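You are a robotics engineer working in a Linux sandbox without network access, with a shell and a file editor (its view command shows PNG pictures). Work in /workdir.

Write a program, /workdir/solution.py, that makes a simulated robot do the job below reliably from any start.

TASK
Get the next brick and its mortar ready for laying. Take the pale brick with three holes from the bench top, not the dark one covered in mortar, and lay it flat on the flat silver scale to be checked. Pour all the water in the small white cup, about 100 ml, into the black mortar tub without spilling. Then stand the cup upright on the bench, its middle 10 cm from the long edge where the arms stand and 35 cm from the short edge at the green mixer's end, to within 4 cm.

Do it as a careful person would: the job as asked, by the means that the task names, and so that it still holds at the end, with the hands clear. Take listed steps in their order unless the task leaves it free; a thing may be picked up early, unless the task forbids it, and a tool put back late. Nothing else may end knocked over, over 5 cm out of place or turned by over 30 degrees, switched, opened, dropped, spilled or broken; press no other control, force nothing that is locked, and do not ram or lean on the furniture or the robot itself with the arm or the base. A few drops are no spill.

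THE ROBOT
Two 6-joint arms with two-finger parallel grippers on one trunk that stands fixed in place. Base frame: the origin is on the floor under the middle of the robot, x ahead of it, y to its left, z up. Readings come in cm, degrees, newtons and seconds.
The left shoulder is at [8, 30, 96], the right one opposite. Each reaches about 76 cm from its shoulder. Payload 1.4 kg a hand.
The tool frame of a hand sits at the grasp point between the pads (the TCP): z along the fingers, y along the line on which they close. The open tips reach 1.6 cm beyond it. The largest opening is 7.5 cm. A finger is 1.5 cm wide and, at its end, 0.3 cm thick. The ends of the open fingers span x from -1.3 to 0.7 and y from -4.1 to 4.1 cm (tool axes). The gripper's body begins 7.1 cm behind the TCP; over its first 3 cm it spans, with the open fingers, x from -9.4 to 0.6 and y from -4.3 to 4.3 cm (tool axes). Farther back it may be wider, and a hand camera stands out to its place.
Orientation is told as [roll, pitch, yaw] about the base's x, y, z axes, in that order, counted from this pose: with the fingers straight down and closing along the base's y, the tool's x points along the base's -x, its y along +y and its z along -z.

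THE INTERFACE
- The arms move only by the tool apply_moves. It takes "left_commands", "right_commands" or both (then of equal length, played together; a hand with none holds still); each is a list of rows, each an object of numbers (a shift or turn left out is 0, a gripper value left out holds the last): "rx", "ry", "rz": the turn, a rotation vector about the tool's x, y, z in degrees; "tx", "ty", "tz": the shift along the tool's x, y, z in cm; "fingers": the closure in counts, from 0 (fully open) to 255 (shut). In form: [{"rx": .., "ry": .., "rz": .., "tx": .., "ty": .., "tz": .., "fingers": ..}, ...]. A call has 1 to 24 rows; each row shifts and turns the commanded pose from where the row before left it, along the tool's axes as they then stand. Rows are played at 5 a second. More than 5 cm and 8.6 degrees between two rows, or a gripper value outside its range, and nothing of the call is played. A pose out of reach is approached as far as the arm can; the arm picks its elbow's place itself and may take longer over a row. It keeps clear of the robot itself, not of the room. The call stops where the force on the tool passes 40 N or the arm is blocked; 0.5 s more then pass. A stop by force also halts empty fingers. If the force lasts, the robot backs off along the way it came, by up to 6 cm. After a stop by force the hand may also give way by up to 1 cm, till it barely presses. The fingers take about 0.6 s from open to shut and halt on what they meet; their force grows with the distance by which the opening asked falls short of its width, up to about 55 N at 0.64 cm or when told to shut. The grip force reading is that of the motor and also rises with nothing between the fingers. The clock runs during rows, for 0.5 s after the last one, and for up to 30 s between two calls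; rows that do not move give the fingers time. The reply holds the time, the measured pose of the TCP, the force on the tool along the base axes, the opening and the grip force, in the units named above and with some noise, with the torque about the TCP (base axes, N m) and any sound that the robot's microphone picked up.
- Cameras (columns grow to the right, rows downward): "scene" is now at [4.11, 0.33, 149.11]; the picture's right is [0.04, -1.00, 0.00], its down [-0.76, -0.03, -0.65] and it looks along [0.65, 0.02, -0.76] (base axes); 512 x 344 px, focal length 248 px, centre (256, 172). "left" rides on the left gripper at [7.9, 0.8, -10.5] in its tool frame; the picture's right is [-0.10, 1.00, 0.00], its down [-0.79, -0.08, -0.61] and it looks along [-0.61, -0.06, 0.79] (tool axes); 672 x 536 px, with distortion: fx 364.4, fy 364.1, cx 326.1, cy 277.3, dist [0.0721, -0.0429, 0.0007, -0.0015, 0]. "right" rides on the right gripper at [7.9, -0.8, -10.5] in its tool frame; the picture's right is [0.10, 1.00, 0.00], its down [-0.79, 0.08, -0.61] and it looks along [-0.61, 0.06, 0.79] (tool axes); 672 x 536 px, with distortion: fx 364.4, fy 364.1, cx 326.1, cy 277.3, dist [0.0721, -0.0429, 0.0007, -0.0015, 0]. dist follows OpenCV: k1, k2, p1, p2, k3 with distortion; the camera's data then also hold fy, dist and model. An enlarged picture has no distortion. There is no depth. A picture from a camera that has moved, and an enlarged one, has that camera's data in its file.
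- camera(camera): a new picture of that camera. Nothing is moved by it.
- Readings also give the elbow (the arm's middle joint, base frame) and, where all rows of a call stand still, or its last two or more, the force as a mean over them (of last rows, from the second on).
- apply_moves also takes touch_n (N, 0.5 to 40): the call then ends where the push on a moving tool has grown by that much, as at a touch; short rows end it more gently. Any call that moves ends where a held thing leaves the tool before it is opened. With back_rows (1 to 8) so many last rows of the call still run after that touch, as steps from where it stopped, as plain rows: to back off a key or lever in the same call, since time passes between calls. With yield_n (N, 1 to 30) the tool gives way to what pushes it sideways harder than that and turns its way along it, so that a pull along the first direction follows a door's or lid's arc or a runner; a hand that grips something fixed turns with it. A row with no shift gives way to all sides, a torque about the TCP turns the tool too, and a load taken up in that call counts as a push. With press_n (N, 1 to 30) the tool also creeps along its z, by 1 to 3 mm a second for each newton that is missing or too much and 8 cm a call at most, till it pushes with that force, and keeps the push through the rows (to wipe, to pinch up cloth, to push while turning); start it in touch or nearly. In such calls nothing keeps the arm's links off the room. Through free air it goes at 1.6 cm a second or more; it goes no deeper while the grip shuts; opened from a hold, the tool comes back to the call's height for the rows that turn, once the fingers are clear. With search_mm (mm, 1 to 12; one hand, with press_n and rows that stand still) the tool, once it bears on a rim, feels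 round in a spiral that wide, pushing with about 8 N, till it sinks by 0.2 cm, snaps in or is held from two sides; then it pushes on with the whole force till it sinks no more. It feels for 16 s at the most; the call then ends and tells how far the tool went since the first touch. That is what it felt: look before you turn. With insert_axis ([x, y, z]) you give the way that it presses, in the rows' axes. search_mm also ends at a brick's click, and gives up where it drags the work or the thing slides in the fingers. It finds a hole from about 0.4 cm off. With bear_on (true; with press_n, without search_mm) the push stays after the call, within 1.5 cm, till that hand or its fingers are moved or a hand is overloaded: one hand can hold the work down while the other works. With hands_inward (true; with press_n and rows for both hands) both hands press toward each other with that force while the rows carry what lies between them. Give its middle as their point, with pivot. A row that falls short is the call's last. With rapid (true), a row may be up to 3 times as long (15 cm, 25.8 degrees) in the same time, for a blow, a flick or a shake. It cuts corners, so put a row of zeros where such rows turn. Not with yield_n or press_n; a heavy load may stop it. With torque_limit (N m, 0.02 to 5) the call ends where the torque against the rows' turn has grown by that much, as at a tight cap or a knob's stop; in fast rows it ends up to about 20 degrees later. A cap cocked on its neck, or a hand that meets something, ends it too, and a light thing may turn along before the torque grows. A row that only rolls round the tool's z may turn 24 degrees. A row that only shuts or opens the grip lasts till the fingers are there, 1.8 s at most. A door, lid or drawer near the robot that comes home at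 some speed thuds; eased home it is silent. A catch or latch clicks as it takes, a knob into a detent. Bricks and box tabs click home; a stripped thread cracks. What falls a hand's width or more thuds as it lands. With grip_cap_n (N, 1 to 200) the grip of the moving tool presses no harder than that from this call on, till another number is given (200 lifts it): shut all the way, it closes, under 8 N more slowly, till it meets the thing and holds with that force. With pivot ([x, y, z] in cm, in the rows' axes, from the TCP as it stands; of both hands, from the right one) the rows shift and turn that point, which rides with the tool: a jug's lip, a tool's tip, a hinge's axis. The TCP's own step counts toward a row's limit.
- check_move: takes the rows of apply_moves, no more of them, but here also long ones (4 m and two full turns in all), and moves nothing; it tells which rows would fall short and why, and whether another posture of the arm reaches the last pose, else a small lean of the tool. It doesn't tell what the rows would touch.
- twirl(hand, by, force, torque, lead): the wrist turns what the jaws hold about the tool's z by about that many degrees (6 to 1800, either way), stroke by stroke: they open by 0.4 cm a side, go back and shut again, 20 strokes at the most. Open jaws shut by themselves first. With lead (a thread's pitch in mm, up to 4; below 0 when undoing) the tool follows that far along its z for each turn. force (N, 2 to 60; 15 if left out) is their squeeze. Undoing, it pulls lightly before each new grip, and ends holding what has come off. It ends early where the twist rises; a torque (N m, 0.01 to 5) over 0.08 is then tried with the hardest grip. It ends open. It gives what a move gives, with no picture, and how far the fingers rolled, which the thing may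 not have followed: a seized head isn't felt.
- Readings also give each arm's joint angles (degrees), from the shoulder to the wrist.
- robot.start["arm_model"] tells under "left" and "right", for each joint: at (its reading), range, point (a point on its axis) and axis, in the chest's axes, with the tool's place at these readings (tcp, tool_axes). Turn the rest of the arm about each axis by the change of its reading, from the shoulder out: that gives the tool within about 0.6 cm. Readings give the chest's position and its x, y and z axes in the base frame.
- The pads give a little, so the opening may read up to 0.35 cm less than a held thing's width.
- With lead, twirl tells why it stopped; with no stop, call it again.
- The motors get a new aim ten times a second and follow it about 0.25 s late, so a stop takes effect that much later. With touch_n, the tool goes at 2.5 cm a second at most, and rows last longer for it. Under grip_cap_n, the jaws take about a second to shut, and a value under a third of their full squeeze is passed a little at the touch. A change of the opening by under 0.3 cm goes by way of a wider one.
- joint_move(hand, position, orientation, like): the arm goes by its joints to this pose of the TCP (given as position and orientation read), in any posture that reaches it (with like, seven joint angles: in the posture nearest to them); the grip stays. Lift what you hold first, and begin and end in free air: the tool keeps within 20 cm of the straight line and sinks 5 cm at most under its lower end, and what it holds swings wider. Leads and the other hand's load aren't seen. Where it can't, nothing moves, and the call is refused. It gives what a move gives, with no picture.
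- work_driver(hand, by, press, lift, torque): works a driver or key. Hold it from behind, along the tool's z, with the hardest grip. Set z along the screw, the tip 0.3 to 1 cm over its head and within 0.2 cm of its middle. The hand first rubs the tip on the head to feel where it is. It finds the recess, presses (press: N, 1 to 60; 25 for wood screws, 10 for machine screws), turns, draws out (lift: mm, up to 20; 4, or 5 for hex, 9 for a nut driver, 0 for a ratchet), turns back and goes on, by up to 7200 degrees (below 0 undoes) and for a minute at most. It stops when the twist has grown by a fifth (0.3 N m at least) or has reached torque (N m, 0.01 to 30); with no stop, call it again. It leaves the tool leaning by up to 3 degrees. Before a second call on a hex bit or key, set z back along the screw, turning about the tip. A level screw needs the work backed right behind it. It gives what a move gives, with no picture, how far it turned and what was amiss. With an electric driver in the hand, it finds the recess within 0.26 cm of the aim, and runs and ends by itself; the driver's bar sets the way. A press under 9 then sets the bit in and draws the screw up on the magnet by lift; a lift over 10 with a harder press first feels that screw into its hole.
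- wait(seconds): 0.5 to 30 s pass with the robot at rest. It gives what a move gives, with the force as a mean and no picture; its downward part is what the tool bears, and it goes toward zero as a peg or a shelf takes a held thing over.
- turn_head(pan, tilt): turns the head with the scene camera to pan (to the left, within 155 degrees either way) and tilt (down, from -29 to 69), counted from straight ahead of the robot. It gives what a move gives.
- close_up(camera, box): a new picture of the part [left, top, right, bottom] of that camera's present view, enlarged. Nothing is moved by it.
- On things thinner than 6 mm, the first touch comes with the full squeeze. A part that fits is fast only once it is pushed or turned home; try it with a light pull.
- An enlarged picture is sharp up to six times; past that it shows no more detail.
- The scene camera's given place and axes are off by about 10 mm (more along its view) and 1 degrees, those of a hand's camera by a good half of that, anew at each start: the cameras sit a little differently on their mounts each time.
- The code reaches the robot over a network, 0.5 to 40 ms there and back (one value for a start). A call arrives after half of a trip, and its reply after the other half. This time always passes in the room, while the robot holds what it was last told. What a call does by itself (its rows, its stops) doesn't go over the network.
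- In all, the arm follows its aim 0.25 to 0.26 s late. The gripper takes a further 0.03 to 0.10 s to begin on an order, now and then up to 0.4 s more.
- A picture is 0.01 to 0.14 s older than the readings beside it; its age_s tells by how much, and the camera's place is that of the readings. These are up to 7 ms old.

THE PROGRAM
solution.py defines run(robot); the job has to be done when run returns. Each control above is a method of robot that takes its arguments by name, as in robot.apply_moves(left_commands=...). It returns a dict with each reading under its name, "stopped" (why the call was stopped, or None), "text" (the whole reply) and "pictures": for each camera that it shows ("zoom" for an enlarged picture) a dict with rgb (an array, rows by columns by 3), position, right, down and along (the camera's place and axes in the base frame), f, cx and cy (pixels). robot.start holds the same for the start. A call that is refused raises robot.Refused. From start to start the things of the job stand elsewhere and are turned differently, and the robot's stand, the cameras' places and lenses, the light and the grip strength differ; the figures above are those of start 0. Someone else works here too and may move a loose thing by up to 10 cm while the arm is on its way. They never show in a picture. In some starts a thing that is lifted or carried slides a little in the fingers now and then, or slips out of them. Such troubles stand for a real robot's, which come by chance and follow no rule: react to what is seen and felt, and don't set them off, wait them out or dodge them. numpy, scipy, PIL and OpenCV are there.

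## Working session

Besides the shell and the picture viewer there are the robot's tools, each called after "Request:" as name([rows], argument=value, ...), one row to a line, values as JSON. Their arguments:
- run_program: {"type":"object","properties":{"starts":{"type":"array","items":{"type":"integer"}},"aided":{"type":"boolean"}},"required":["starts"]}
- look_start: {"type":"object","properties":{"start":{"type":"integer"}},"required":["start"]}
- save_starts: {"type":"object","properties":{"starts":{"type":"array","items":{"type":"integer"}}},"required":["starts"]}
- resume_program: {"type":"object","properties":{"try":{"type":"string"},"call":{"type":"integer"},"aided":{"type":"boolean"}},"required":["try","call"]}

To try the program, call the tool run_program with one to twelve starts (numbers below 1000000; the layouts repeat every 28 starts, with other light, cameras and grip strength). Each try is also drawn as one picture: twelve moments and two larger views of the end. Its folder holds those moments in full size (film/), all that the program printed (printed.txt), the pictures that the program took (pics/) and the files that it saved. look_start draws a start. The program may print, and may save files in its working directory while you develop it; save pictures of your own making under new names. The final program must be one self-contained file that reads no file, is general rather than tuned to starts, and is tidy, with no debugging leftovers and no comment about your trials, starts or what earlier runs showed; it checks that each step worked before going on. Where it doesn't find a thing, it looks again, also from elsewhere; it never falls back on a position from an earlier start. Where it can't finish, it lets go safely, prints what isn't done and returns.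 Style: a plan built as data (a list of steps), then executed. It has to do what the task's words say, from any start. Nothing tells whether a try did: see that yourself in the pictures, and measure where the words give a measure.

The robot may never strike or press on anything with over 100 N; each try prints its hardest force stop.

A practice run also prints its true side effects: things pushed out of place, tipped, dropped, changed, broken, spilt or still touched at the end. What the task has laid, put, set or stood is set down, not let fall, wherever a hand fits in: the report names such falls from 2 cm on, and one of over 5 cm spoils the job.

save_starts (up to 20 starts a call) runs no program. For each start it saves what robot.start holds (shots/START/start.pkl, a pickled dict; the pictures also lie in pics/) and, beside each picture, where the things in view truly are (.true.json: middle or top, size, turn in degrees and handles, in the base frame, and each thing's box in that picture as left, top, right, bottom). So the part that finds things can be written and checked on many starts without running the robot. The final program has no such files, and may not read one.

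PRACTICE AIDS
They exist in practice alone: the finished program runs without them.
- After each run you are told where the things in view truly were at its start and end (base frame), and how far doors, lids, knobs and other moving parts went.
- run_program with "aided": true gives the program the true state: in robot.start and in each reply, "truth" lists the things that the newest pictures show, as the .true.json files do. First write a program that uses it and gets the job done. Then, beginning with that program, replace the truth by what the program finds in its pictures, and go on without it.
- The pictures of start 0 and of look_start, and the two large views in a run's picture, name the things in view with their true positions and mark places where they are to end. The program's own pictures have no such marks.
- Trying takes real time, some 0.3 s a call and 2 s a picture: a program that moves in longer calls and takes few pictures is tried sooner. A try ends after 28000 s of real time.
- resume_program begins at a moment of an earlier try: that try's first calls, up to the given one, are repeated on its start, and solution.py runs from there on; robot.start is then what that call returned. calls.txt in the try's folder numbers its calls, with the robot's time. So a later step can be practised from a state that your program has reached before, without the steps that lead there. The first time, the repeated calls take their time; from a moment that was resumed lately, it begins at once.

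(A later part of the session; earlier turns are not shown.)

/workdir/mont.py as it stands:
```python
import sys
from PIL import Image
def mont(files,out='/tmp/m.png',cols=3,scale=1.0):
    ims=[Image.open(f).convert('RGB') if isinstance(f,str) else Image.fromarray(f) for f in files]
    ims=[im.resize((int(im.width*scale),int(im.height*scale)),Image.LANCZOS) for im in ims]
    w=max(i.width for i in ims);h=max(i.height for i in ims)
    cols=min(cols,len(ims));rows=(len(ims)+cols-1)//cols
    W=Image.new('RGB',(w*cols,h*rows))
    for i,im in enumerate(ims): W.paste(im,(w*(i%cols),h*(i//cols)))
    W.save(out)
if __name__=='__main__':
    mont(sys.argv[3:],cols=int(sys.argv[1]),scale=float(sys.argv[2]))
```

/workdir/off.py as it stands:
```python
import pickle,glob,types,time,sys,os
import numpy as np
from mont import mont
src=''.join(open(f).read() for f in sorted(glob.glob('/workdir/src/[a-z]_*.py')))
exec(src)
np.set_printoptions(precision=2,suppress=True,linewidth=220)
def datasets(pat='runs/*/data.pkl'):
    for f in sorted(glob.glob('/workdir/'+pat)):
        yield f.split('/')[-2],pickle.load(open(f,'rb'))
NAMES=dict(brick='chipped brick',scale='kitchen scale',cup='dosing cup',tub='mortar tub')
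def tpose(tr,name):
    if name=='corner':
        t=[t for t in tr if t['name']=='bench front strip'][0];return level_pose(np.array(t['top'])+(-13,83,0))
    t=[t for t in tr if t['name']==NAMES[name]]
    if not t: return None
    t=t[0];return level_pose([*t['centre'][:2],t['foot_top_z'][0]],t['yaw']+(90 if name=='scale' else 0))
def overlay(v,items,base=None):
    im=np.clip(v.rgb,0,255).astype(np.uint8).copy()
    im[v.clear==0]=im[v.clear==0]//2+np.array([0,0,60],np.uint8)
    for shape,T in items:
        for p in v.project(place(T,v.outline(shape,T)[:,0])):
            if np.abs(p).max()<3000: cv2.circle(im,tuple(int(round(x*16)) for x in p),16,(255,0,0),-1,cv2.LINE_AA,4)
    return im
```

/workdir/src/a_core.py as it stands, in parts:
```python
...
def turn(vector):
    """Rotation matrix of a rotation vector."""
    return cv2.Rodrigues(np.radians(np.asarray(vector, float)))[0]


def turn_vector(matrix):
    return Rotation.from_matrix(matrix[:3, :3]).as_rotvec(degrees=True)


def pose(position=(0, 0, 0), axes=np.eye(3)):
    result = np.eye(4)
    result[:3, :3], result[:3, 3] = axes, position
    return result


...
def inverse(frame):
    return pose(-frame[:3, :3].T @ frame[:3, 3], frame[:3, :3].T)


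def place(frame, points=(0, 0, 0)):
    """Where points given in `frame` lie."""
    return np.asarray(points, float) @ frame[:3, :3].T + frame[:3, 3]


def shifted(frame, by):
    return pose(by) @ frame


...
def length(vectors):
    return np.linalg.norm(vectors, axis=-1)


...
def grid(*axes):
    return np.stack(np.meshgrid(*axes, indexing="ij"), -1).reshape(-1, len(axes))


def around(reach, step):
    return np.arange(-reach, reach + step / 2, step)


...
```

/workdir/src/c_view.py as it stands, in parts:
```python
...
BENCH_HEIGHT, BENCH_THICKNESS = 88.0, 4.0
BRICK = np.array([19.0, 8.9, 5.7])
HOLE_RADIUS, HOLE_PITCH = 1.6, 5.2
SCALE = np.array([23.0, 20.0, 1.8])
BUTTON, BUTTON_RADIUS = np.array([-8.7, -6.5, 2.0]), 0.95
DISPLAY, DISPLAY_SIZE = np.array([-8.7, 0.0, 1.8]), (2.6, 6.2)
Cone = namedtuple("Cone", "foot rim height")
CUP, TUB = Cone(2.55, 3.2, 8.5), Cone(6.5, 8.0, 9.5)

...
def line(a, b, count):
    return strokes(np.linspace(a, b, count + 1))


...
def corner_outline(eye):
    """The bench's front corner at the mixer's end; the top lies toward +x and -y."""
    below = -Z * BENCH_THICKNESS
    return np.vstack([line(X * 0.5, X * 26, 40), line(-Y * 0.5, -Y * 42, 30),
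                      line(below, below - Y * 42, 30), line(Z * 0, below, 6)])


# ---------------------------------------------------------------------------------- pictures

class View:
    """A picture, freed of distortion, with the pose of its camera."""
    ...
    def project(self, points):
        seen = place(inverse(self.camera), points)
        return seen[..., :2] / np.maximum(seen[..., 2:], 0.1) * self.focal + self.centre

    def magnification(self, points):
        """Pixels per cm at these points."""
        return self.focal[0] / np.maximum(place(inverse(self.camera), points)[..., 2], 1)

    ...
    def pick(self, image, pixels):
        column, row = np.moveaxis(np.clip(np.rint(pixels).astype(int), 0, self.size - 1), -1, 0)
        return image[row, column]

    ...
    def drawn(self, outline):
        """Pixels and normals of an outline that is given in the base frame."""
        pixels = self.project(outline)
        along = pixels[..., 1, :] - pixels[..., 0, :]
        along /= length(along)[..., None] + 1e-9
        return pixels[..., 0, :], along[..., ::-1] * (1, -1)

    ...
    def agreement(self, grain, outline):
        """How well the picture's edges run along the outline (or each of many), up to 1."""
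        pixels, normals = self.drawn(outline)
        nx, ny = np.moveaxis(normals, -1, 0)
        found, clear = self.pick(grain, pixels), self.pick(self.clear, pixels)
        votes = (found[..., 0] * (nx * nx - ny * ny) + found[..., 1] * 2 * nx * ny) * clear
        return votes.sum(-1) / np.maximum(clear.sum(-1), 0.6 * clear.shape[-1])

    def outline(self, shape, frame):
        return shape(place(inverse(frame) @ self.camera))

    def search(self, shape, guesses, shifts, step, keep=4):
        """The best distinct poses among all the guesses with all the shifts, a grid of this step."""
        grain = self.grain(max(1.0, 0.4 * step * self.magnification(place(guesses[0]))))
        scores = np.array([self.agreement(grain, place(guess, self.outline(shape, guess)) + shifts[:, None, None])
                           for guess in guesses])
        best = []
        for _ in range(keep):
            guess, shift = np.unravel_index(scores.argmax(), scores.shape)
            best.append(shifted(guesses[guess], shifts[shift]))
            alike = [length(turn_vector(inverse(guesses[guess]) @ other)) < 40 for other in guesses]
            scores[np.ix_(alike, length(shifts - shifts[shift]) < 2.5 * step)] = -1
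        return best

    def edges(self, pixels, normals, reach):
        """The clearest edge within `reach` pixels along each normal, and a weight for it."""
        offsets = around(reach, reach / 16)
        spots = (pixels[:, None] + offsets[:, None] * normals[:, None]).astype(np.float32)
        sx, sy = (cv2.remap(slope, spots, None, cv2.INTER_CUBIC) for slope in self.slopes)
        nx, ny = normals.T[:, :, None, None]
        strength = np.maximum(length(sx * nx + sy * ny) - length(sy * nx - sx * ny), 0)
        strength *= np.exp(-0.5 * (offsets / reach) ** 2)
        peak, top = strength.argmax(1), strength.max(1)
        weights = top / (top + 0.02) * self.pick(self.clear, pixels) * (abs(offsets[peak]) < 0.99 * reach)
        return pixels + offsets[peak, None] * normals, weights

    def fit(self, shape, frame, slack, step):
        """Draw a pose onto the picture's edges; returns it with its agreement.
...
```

View /tmp/m.png

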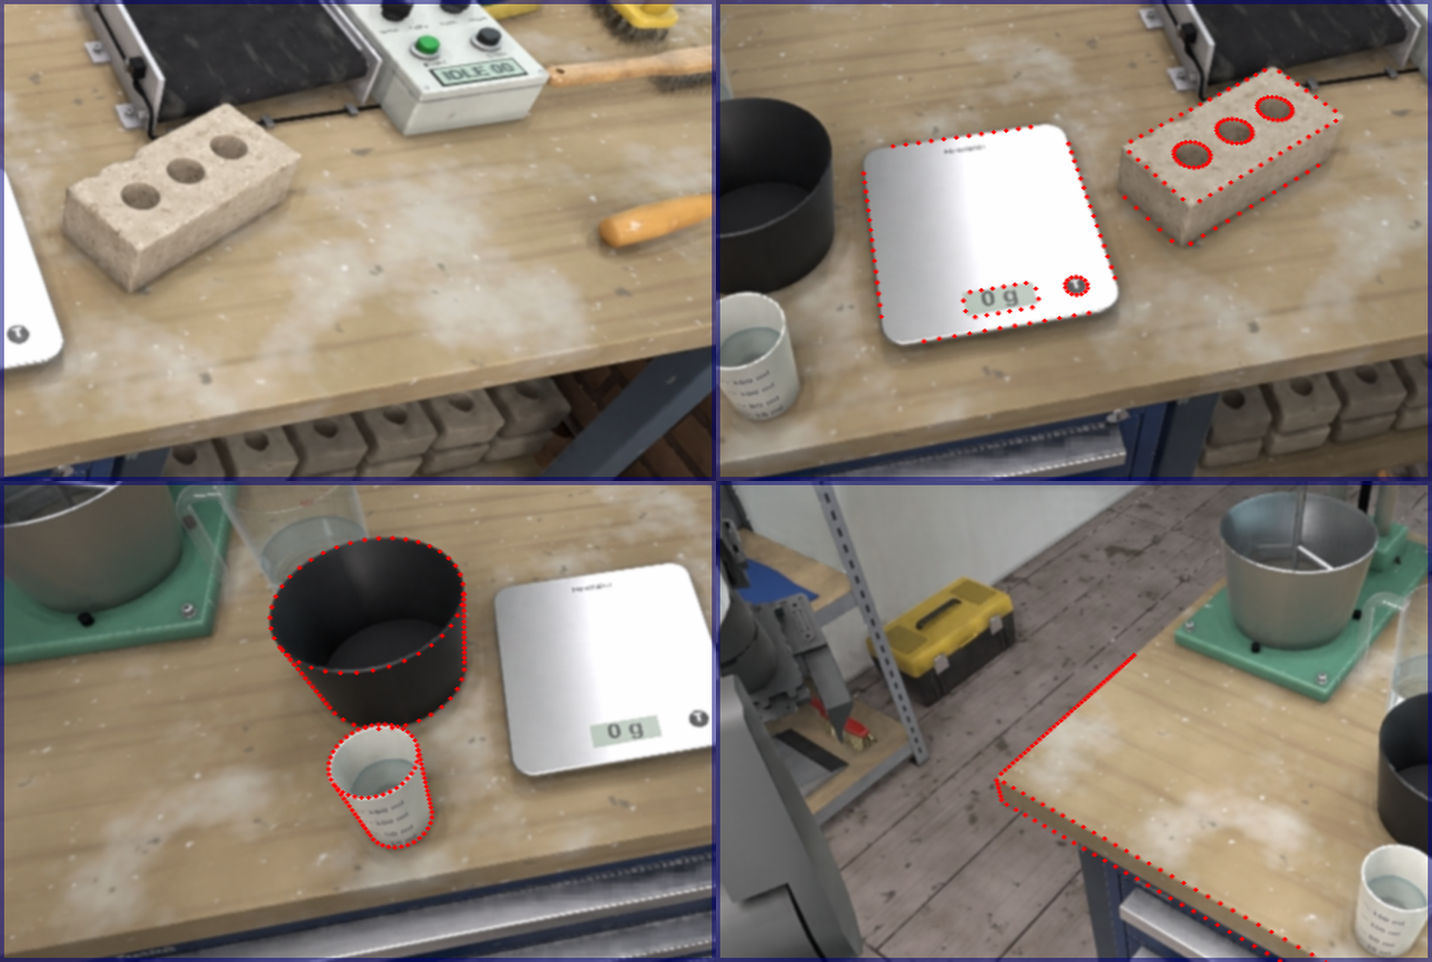

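```bash
cd /workdir; cat > t2.py <<'E'
import off
from off import *
SH=dict(brick=brick_outline,scale=scale_outline,cup=cup_outline,tub=tub_outline,corner=corner_outline)
obs=[];names=[]
for n,(name,d) in enumerate(datasets()):
    names.append(name)
    for x in d['D']:
        if x['tag'] not in('tile','corner'): continue
        v=View(x['pic'])
        for k,shape in SH.items():
            tt=tpose(d['start']['truth'],k)
            px=v.project(place(tt,v.outline(shape,tt)[:,0]))
            if v.pick(v.clear,px).mean()<0.8: continue
            g=v.search(shape,[tt],grid(around(5,.5),around(5,.5),[0]),.5,1)[0]
            T,s=v.fit(shape,g,(2,2,1.5,2,2,10 if k not in('cup','tub') else 0),.5)
            if s<.75: continue
            eye=place(inverse(T)@v.camera);px,nr=v.drawn(place(T,shape(eye)));tg,w=v.edges(px,nr,3)
            obs.append((n,k,tt,eye,v.camera,v.focal,v.centre,tg,nr,w))
p0=np.array([19,8.9,5.7,1.6,5.2,23,20,1.8,-8.7,-6.5,.95,-8.7,0,2.6,6.2,2.55,3.2,8.5,6.5,8,9.5,4,0,0])
def setp(p):
    off.BRICK=p[:3];off.HOLE_RADIUS,off.HOLE_PITCH=p[3:5];off.SCALE=p[5:8];off.BUTTON=np.array([*p[8:10],2.]);off.BUTTON_RADIUS=p[10]
    off.DISPLAY=np.array([*p[11:13],1.8]);off.DISPLAY_SIZE=p[13:15];off.CUP=Cone(*p[15:18]);off.TUB=Cone(*p[18:21]);off.BENCH_THICKNESS=p[21]
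cnt=[];state={'i':0,'rec':True};ol=off.line
def line2(a,b,c):
    if state['rec']: cnt.append(c)
    else: c=cnt[state['i']];state['i']+=1
    return ol(a,b,c)
off.line=line2
def res(x,split=False):
    p=x[:24];setp(p);out=[];state['i']=0
    for n,k,tt,eye,cam,f,c,tg,nr,w in obs:
        m=x[24+6*n:30+6*n];C=cam@pose(m[:3],turn(m[3:]))
        q=place(inverse(C)@(shifted(tt,(*p[22:24],0)) if k=='corner' else tt),SH[k](eye)[:,0]);out.append(w*((q[:,:2]/q[:,2:]*f+c-tg)*nr).sum(1))
    state['rec']=False
    return out if split else np.concatenate(out)
r=least_squares(res,np.append(p0,np.zeros(6*len(names))),loss='soft_l1',max_nfev=25)
print(r.x[:24]);print(r.x[24:].reshape(-1,6))
o=res(r.x,True)
for k in SH: print(k,np.sqrt(np.mean(np.concatenate([a for a,b in zip(o,obs) if b[1]==k])**2)),sum(b[1]==k for b in obs))
pickle.dump(dict(zip(names,r.x[24:].reshape(-1,6))),open('mounts.pkl','wb'))
E
time python3 t2.py
cat > t3.py <<'E'
from off import *
ims=[]
for name,d in list(datasets())[1:]:
    x=[x for x in d['D'] if x['tag']=='fingers'][0];v=View(x['pic']);ims.append(np.clip(v.rgb,0,255).astype(np.uint8))
    if len(ims)==1: pickle.dump(x,open('/tmp/f.pkl','wb'))
mont([i[170:480,20:660] for i in ims[:4]],cols=2,scale=1)
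E
python3 t3.py
```

```text
[19.3   9.    5.51  1.62  5.3  23.07 19.79  1.64 -8.75 -6.4   0.89 -8.68  0.01  2.35  5.97  2.6   3.27  8.71  6.75  8.11  9.45  3.44  0.45 -0.13]
[[-0.55 -0.35  1.8   0.19  0.39  1.39]
 [ 0.38 -0.28  0.85  0.46 -0.34 -0.83]
 [ 0.56  0.06  0.32  0.24 -1.39 -0.29]
 [-1.71  0.66 -0.32  0.13 -0.57  0.93]
 [ 1.21  0.   -0.43  0.08 -0.11  0.37]
 [-0.03  0.7  -0.02 -0.82  0.66 -0.46]
 [-0.84 -0.09 -1.07  0.16 -0.3  -1.25]
 [ 0.31 -0.01  0.9   0.4  -0.54 -0.39]
 [ 0.84 -0.69 -0.82 -0.12  0.13 -0.85]
 [ 0.38 -0.36  0.22  0.8  -1.02 -0.3 ]
 [-1.42  0.63  1.88 -0.6  -0.56  1.44]]
brick 0.432812539314418 17
scale 0.2877804724968383 15
cup 0.4686282368996088 23
tub 0.4793477943954962 19
corner 0.3061797370827784 11
real	0m53.930s
user	0m55.387s
sys	0m0.286s
```

View /tmp/m.png

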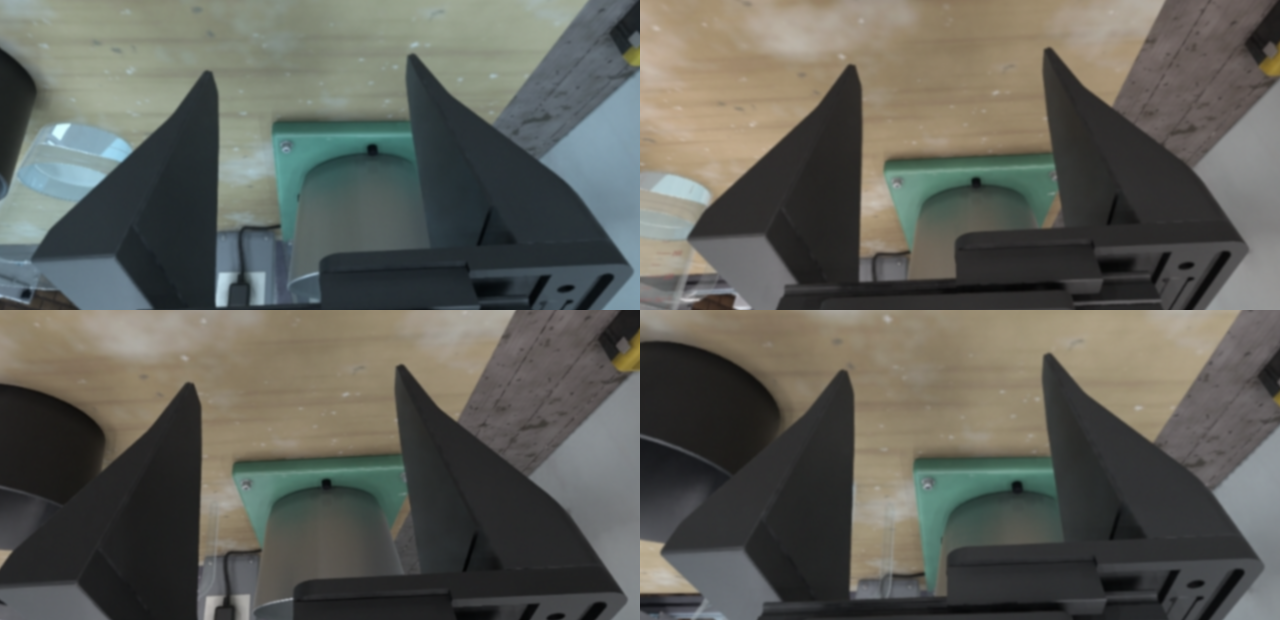

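```bash
cd /workdir; python3 - <<'E'
s=open('src/c_view.py').read()
s=s.replace("BRICK = np.array([19.0, 8.9, 5.7])","BRICK = np.array([19.2, 9.0, 5.6])").replace("1.6, 5.2","1.62, 5.3").replace("[23.0, 20.0, 1.8]","[23.05, 19.8, 1.7]")
s=s.replace("[-8.7, -6.5, 2.0]), 0.95","[-8.75, -6.4, 2.0]), 0.9").replace("(2.6, 6.2)","(2.35, 6.0)").replace("Cone(2.55, 3.2, 8.5), Cone(6.5, 8.0, 9.5)","Cone(2.58, 3.23, 8.6), Cone(6.75, 8.1, 9.5)")
s=s.replace("line(-Y * 0.5, -Y * 42, 30)","line((0.4, -0.5, 0), (0.4, -42, 0), 30)")
open('src/c_view.py','w').write(s)
E
cat > t3.py <<'E'
from off import *
V=[]
for name,d in list(datasets())[1:]:
    x=[x for x in d['D'] if x['tag']=='fingers'][0];v=View(x['pic']);v.camera=inverse(x['poses'][0])@v.camera;V.append(v)
v=V[1];print(v.camera)
def px(l): return np.array(l,float)+(20-640,170)
raw={'Ain':px([(857,70),(860,82),(861,110),(861,150),(860,200),(860,250)]),'Aout':px([(846,68),(836,83),(815,112),(780,145),(745,178),(712,208)]),
     'Bin':px([(1044,53),(1043,65),(1044,95),(1049,135),(1055,180),(1059,215)]),'Bout':px([(1053,52),(1064,67),(1088,93),(1130,124),(1170,153),(1205,180)])}
for k,p in raw.items():
    t=np.gradient(p,axis=0);t/=length(t)[:,None];n=t[:,::-1]*(1,-1)
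    raw[k]=v.edges(v.edges(p,n,6)[0],n,2.5)[0]
tips=px([(852,65),(1048,48)]);tips=v.edges(tips,np.array([[0,1.],[0,1.]]),4)[0]
def back(C,p,n,d):
    r=np.c_[(p-v.centre)/v.focal,np.ones(len(p))]@C[:3,:3].T;o=place(C);n=np.array(n,float)
    return o+r*((d-o@n)/(r@n))[:,None]
C=v.camera
for it in range(4):
    P={'Ain':back(C,raw['Ain'],Y,-3.75),'Bin':back(C,raw['Bin'],Y,3.75),'Aout':back(C,raw['Aout'],(1,0,-.1),-.1),'Bout':back(C,raw['Bout'],(1,0,-.1),-.1)}
    O=np.vstack([line(a,b,4) for p in P.values() for a,b in zip(p,p[1:])]);shape=lambda eye:O
    E=[]
    for w in V:
        g=w.search(shape,[pose()],grid(*[around(1.6,.2)]*3),.2,1)[0];T,s=w.fit(shape,g,(.6,.6,.6,.5,.5,.5),.3)
        e=inverse(w.camera)@inverse(T)@w.camera;E.append([*place(e),*turn_vector(e),s])
    E=np.array(E);m=E.mean(0);C=C@inverse(pose(m[:3],turn(m[3:6])))
print(E)
for k,p in P.items(): print(k,p.round(2).tolist())
print('tips',back(C,tips,Z,1.6))
E
python3 t3.py
```

```text
[[ -0.1   -0.79  -0.61   8.03]
 [  1.    -0.08  -0.06   0.8 ]
 [ -0.    -0.61   0.79 -10.55]
 [  0.     0.     0.     1.  ]]
[[-0.08 -0.07  0.11  0.08 -0.02  0.03  0.96]
 [-0.2   0.25 -0.35  0.03 -0.03 -0.14  0.96]
 [ 0.43 -0.2   0.53 -0.03  0.2  -0.26  0.92]
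 [-0.02  0.39  0.19 -0.    0.08 -0.43  0.94]
 [-0.11 -0.75 -0.7  -0.09  0.04 -0.27  0.93]
 [-0.07  0.52 -0.54  0.13  0.09  0.1   0.96]
 [-0.43 -0.3   0.34  0.09 -0.12  0.31  0.93]
 [-0.19  0.25  0.3   0.05 -0.04  0.59  0.94]
 [ 0.36 -0.05 -0.1   0.03  0.18 -0.21  0.92]
 [ 0.15  0.03  0.24  0.07  0.21  0.24  0.97]]
Ain [[0.64, -3.75, 1.5], [0.06, -3.75, 1.51], [-0.82, -3.75, 0.76], [-1.81, -3.75, -0.56], [-2.88, -3.75, -2.18], [-3.88, -3.75, -3.65]]
Bin [[0.59, 3.75, 1.74], [0.03, 3.75, 1.75], [-0.92, 3.75, 0.99], [-1.91, 3.75, -0.31], [-2.8, 3.75, -1.83], [-3.49, 3.75, -2.88]]
Aout [[0.16, -4.54, 2.58], [0.06, -4.81, 1.64], [-0.1, -5.32, 0.03], [-0.25, -6.19, -1.54], [-0.39, -6.94, -2.88], [-0.5, -7.54, -3.96]]
Bout [[0.15, 4.36, 2.53], [0.05, 4.6, 1.53], [-0.11, 5.08, -0.07], [-0.27, 5.96, -1.72], [-0.4, 6.64, -3.04], [-0.51, 7.03, -4.15]]
tips [[ 0.85 -3.88  1.6 ]
 [ 0.9   3.87  1.6 ]]
```

```bash
cd /workdir; python3 - <<'E'
s=open('t3.py').read()
s=s.replace("(1,0,-.1),-.1","(1,0,0),.68")
s=s.replace("C=C@inverse(pose(m[:3],turn(m[3:6])))","C=C@inverse(pose(m[:3],turn(m[3:6])));C=shifted(C,np.array([.72,0,1.6])-back(C,tips,Z,1.6).mean(0))").replace("print(E)","print(m)").replace(";print(v.camera)","")
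open('t3.py','w').write(s)
E
python3 t3.py
```

```text
[ 0.01  0.12  0.09  0.05  0.04 -0.01  0.95]
Ain [[0.47, -3.75, 1.51], [-0.11, -3.75, 1.53], [-1.0, -3.75, 0.78], [-1.99, -3.75, -0.55], [-3.07, -3.75, -2.16], [-4.08, -3.75, -3.64]]
Bin [[0.46, 3.75, 1.71], [-0.1, 3.75, 1.72], [-1.04, 3.75, 0.95], [-2.02, 3.75, -0.36], [-2.89, 3.75, -1.88], [-3.56, 3.75, -2.94]]
Aout [[0.68, -4.09, 1.41], [0.68, -4.28, 0.42], [0.68, -4.63, -1.22], [0.68, -5.29, -2.76], [0.68, -5.84, -4.04], [0.68, -6.27, -5.04]]
Bout [[0.68, 4.05, 1.39], [0.68, 4.23, 0.34], [0.68, 4.59, -1.29], [0.68, 5.28, -2.91], [0.68, 5.8, -4.16], [0.68, 6.07, -5.18]]
tips [[ 0.69 -3.87  1.6 ]
 [ 0.75  3.87  1.6 ]]
```

```bash
cd /workdir; python3 - <<'E'
s=open('src/c_view.py').read()
s=s.replace('''# ---------------------------------------------------------------------------------- pictures
''','''def fingers_outline(eye):
    """The open fingers in the tool frame, as the hand's own camera sees them."""
    inner = [(0.47, 3.75, 1.61), (-0.1, 3.75, 1.62), (-1.02, 3.75, 0.87), (-2.0, 3.75, -0.45),
             (-2.98, 3.75, -2.02), (-3.82, 3.75, -3.29)]
    outer = [(0.68, 4.07, 1.4), (0.68, 4.25, 0.38), (0.68, 4.61, -1.25), (0.68, 5.28, -2.83),
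             (0.68, 5.82, -4.1), (0.68, 6.17, -5.11)]
    edges = [np.multiply(edge, (1, side, 1)) for edge, side in product((inner, outer), (1, -1))]
    return np.vstack([line(a, b, 4) for edge in edges for a, b in zip(edge, edge[1:])])


# ---------------------------------------------------------------------------------- pictures
''')
a=s.index("    def search(");b=s.index("    def edges(")
s=s[:a]+'''    def search(self, shape, guesses, shifts, step, keep=4):
        """The best distinct poses among all the guesses with all the shifts, a grid of this step."""
        grain = self.grain(max(1.0, 0.4 * step * self.magnification(place(guesses[0]))))
        scores = np.full((len(guesses), len(shifts)), -1.0)
        for row, guess in zip(scores, guesses):
            outline = place(guess, self.outline(shape, guess))
            rough = self.agreement(grain, outline[::4] + shifts[:, None, None])
            likely = np.argsort(-rough)[:60]
            row[likely] = self.agreement(grain, outline + shifts[likely, None, None])
        best = []
        for _ in range(keep):
            guess, shift = np.unravel_index(scores.argmax(), scores.shape)
            best.append(shifted(guesses[guess], shifts[shift]))
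            alike = [length(turn_vector(inverse(guesses[guess]) @ other)) < 40 for other in guesses]
            scores[np.ix_(alike, length(shifts - shifts[shift]) < 2.5 * step)] = -1
        return best

'''+s[b:]
s=s.rstrip()+'''

    def find(self, shape, guesses, reach, step, slack):
        """The best pose within `reach` (x, y, z) of one of the guesses, with its agreement."""
        shifts = grid(*(around(extent, step) for extent in reach))
        fits = [self.fit(shape, frame, slack, step) for frame in self.search(shape, guesses, shifts, step)]
        return max(fits, key=lambda found: found[1])


'''
open('src/c_view.py','w').write(s)
E
cat > t4.py <<'E'
from off import *
ims=[]
for name,d in list(datasets())[1:]:
    fix={}
    for x in d['D']:
        if x['tag'] not in('fingers','brick','cup'): continue
        i=int(x['tag']=='brick');v=View(x['pic']);tool=x['poses'][i];out=name[4:]+' '+x['tag'];t0=time.time()
        if x['gaps'][i]>7:
            T,s=v.find(fingers_outline,[tool],(1.8,1.8,1.8),.25,(.6,.6,.6,.5,.5,.5));e=inverse(T)@tool
            out+=f' fing {s:.2f} {place(e)}'
            if i not in fix: fix[i]=e
        if x['tag']!='fingers':
            v.camera=tool@fix[i]@inverse(tool)@v.camera
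            tt=tpose(x['truth'],x['tag']);shape=brick_outline if i else cup_outline
            if tt is None: print(out,'no truth');continue
            g=shifted(tt,np.random.normal(size=3)*(.5,.5,0))
            G=[tool@pose(axes=turn((a,b,c)))@inverse(tool)@g for a,b,c in product((-4,0,4),(-4,0,4),(-4,0,4))]
            T,s=v.find(shape,G,(2,2,1),.5,(1,1,1,4,4,4 if i else 0))
            pt=(0,0,5.6);out+=f' | {s:.2f} err {place(T,pt)-place(tt,pt)} {turn_vector(T@inverse(tt)).round(1)} tcp {place(T@inverse(tt),place(tool))-place(tool)}'
            ims.append(overlay(v,[(shape,T)])[:380])
        print(out,'%.1fs'%(time.time()-t0))
mont(ims[:4]+ims[-4:],cols=4,scale=.7)
E
python3 t4.py
```

```text
start29 brick fing 0.76 [-0.89  0.58  1.22] | 0.69 err [-0.08 -0.7   0.18] [-2.7 -0.2 -2.2] tcp [-0.14 -0.3   0.22] 0.9s
start29 brick | 0.68 err [-0.1  -0.58  0.21] [-2.5 -1.  -1.9] tcp [-0.18 -0.34  0.19] 0.7s
start29 fingers fing 0.96 [-0.15 -0.04  0.15] 0.4s
start29 cup fing 0.89 [-0.05 -0.05  0.17] | 0.82 err [ 0.1   0.85 -1.71] [ 0.9  2.2 -5.6] tcp [ 0.89  1.42 -1.36] 0.7s
start29 cup fing 0.89 [-0.06 -0.02  0.15] | 0.73 err [ 0.44  0.8  -1.27] [3.3 6.7 0. ] tcp [ 0.85  0.6  -0.81] 0.9s
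start30 brick fing 0.85 [0.13 0.36 0.73] | 0.73 err [0.14 0.2  0.11] [ 2.6 -2.3 -3.4] tcp [0.17 0.25 0.11] 1.0s
start30 brick | 0.61 err [ 0.1  -0.34 -0.01] [ 2.5 -1.9 -3.3] tcp [ 0.29 -0.27  0.09] 0.7s
start30 fingers fing 0.95 [-0.11 -0.16 -0.4 ] 0.3s
start30 cup fing 0.87 [-0.   -0.08 -0.34] | 0.79 err [-0.33 -0.1   0.09] [-3.5  1.7 -3. ] tcp [ 0.24  0.61 -0.18] 1.0s
start30 cup fing 0.90 [ 0.02 -0.05 -0.42] | 0.80 err [-0.25 -0.01  0.13] [-0.3  3.7 -3.1] tcp [0.13 0.18 0.34] 1.1s
start31 brick fing 0.86 [-0.06 -0.3  -0.3 ] | 0.70 err [0.68 0.02 1.11] [-0.5 -6.1 -0.4] tcp [0.05 0.1  0.75] 1.1s
start31 brick | 0.61 err [ 0.44 -0.27  0.78] [-0.7 -6.  -0.5] tcp [ 0.1  -0.21  0.57] 0.8s
start31 fingers fing 0.92 [-0.37  0.49  0.56] 0.4s
start31 cup fing 0.90 [-0.29  0.46  0.52] | 0.80 err [-0.03  0.52 -1.82] [-0.9  3.4 -3. ] tcp [ 0.68  1.02 -1.47] 0.7s
start31 cup fing 0.90 [-0.26  0.49  0.56] | 0.76 err [ 0.32  0.66 -1.41] [2.2 7.2 5.6] tcp [ 0.55  0.15 -0.84] 1.0s
start33 brick fing 0.83 [ 0.48 -0.4  -0.04] | 0.76 err [ 0.39 -0.2  -0.61] [-2.1  3.   1.1] tcp [ 0.73  0.06 -0.66] 1.0s
start33 brick | 0.78 err [-0.07 -0.35 -0.36] [-2.1  2.7  1.4] tcp [ 0.07 -0.1  -0.61] 0.8s
start33 fingers fing 0.93 [-0.53 -0.01 -0.03] 0.4s
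start33 cup fing 0.85 [-0.44  0.06 -0.04] | 0.84 err [-0.27 -1.01  1.6 ] [-4.1 -2.8 -3. ] tcp [-0.34 -0.02  0.78] 0.9s
start33 cup fing 0.86 [-0.44  0.03 -0.06] | 0.81 err [-0.39 -0.85  1.2 ] [-3.7 -2.8  2.6] tcp [-0.6  -0.87  0.88] 1.2s
start34 brick fing 0.79 [-0.71  0.57  1.03] | 0.79 err [0.26 0.06 0.16] [ 0.9 -1.3 -1.8] tcp [0.13 0.1  0.07] 1.2s
start34 brick | 0.69 err [ 0.17 -0.13  0.07] [ 1.2 -1.6 -2. ] tcp [ 0.09 -0.13  0.02] 0.8s
start34 fingers fing 0.93 [ 0.77  0.04 -0.16] 0.3s
start34 cup fing 0.92 [ 0.8   0.07 -0.1 ] | 0.90 err [-0.1  -0.03 -1.16] [-1.7  1.2 -3. ] tcp [ 0.2   0.69 -1.04] 1.0s
start34 cup fing 0.94 [ 0.77  0.04 -0.14] | 0.91 err [ 0.12  0.23 -0.9 ] [-0.9  4.5 -3.1] tcp [ 0.45  0.5  -0.61] 0.9s
start35 brick fing 0.77 [ 0.87 -0.64 -1.06] | 0.72 err [ 0.38 -0.5   0.81] [ 0.4 -3.5 -0.9] tcp [ 0.01 -0.49  0.56] 0.9s
start35 brick | 0.68 err [ 0.27 -0.56  0.61] [ 0.1 -3.8 -1.2] tcp [ 0.02 -0.53  0.51] 0.8s
start35 fingers fing 0.96 [-0.18 -0.02 -0.71] 0.4s
start35 cup fing 0.83 [-0.15 -0.02 -0.69] | 0.87 err [ 0.5  -0.11  0.16] [ 2.4 -4.2  0.3] tcp [-0.06 -0.45 -0.11] 1.0s
start35 cup fing 0.85 [-0.22  0.01 -0.66] | 0.83 err [ 0.36 -0.26  0.15] [ 2.6 -4.5 -5.5] tcp [ 0.31 -0.11 -0.  ] 1.9s
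start36 brick fing 0.86 [-0.4   0.29  0.44] | 0.77 err [ 0.27 -0.47  0.62] [-1.6 -1.7  1.6] tcp [ 0.08 -0.45  0.44] 1.7s
start36 brick | 0.71 err [ 0.18 -0.43  0.46] [-1.7 -2.   1.4] tcp [ 0.06 -0.38  0.38] 1.2s
start36 fingers fing 0.97 [-0.06 -0.43  0.43] 0.6s
start36 cup fing 0.81 [-0.09 -0.47  0.41] | 0.85 err [-0.13 -0.31  0.03] [-1.9 -0.6 -0. ] tcp [-0.2  -0.08 -0.23] 1.4s
start36 cup fing 0.84 [-0.11 -0.47  0.35] | 0.84 err [-0.01 -0.18  0.05] [-0.2  1.7 -5.6] tcp [0.28 0.2  0.15] 1.7s
start37 brick fing 0.86 [0.28 0.43 0.11] | 0.75 err [-0.16  0.09 -0.47] [-1.9  2.2  1.6] tcp [ 0.    0.22 -0.45] 1.9s
start37 brick | 0.71 err [-0.19 -0.01 -0.47] [-2.   2.   1.3] tcp [-0.07  0.08 -0.43] 1.4s
start37 fingers fing 0.95 [-0.47 -0.21  0.12] 0.5s
start37 cup fing 0.86 [-0.4  -0.17  0.12] | 0.84 err [ 0.24 -0.27  0.53] [ 0.2 -3.  -5.6] tcp [0.27 0.48 0.13] 1.1s
start37 cup fing 0.85 [-0.37 -0.17  0.08] | 0.77 err [ 0.18 -0.17  0.59] [ 1.9  1.3 -2.6] tcp [ 0.33 -0.13  0.72] 1.2s
start38 brick fing 0.80 [ 0.05 -0.29  0.53] | 0.79 err [ 0.18  0.1  -0.1 ] [-1.8 -1.   2.2] tcp [ 0.12  0.17 -0.12] 1.3s
start38 brick | 0.68 err [ 0.14  0.12 -0.06] [-1.2 -0.6  2.2] tcp [ 0.13  0.1  -0.07] 0.9s
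start38 fingers fing 0.92 [-0.1   0.44  0.  ] 0.5s
start38 cup fing 0.85 [-0.04  0.52 -0.05] | 0.82 err [-0.16  0.09 -1.15] [-2.5  2.9 -2.9] tcp [ 0.48  0.75 -1.04] 1.1s
start38 cup fing 0.81 [-0.05  0.51 -0.04] | 0.79 err [ 0.15  0.23 -1.04] [-2.3  2.8 -3. ] tcp [ 0.43  0.52 -0.98] 1.3s
start41 brick fing 0.77 [ 0.2  -0.71 -0.08] | 0.76 err [ 0.24  0.59 -0.7 ] [ 2.6  1.1 -0.7] tcp [ 0.36  0.37 -0.6 ] 1.2s
start41 brick | 0.72 err [ 0.13  0.47 -0.55] [ 2.2  1.2 -0.9] tcp [ 0.22  0.36 -0.49] 0.8s
start41 fingers fing 0.97 [-0.31  0.22  0.23] 0.4s
start41 cup fing 0.86 [-0.3   0.21  0.15] | 0.86 err [-0.15 -0.72  0.84] [-4.1 -0.1  2.7] tcp [-0.47 -0.58  0.36] 1.1s
start41 cup fing 0.90 [-0.29  0.23  0.23] | 0.86 err [-0.06 -0.38  0.77] [-1.4  0.9 -3. ] tcp [ 0.16 -0.16  0.73] 1.2s
```

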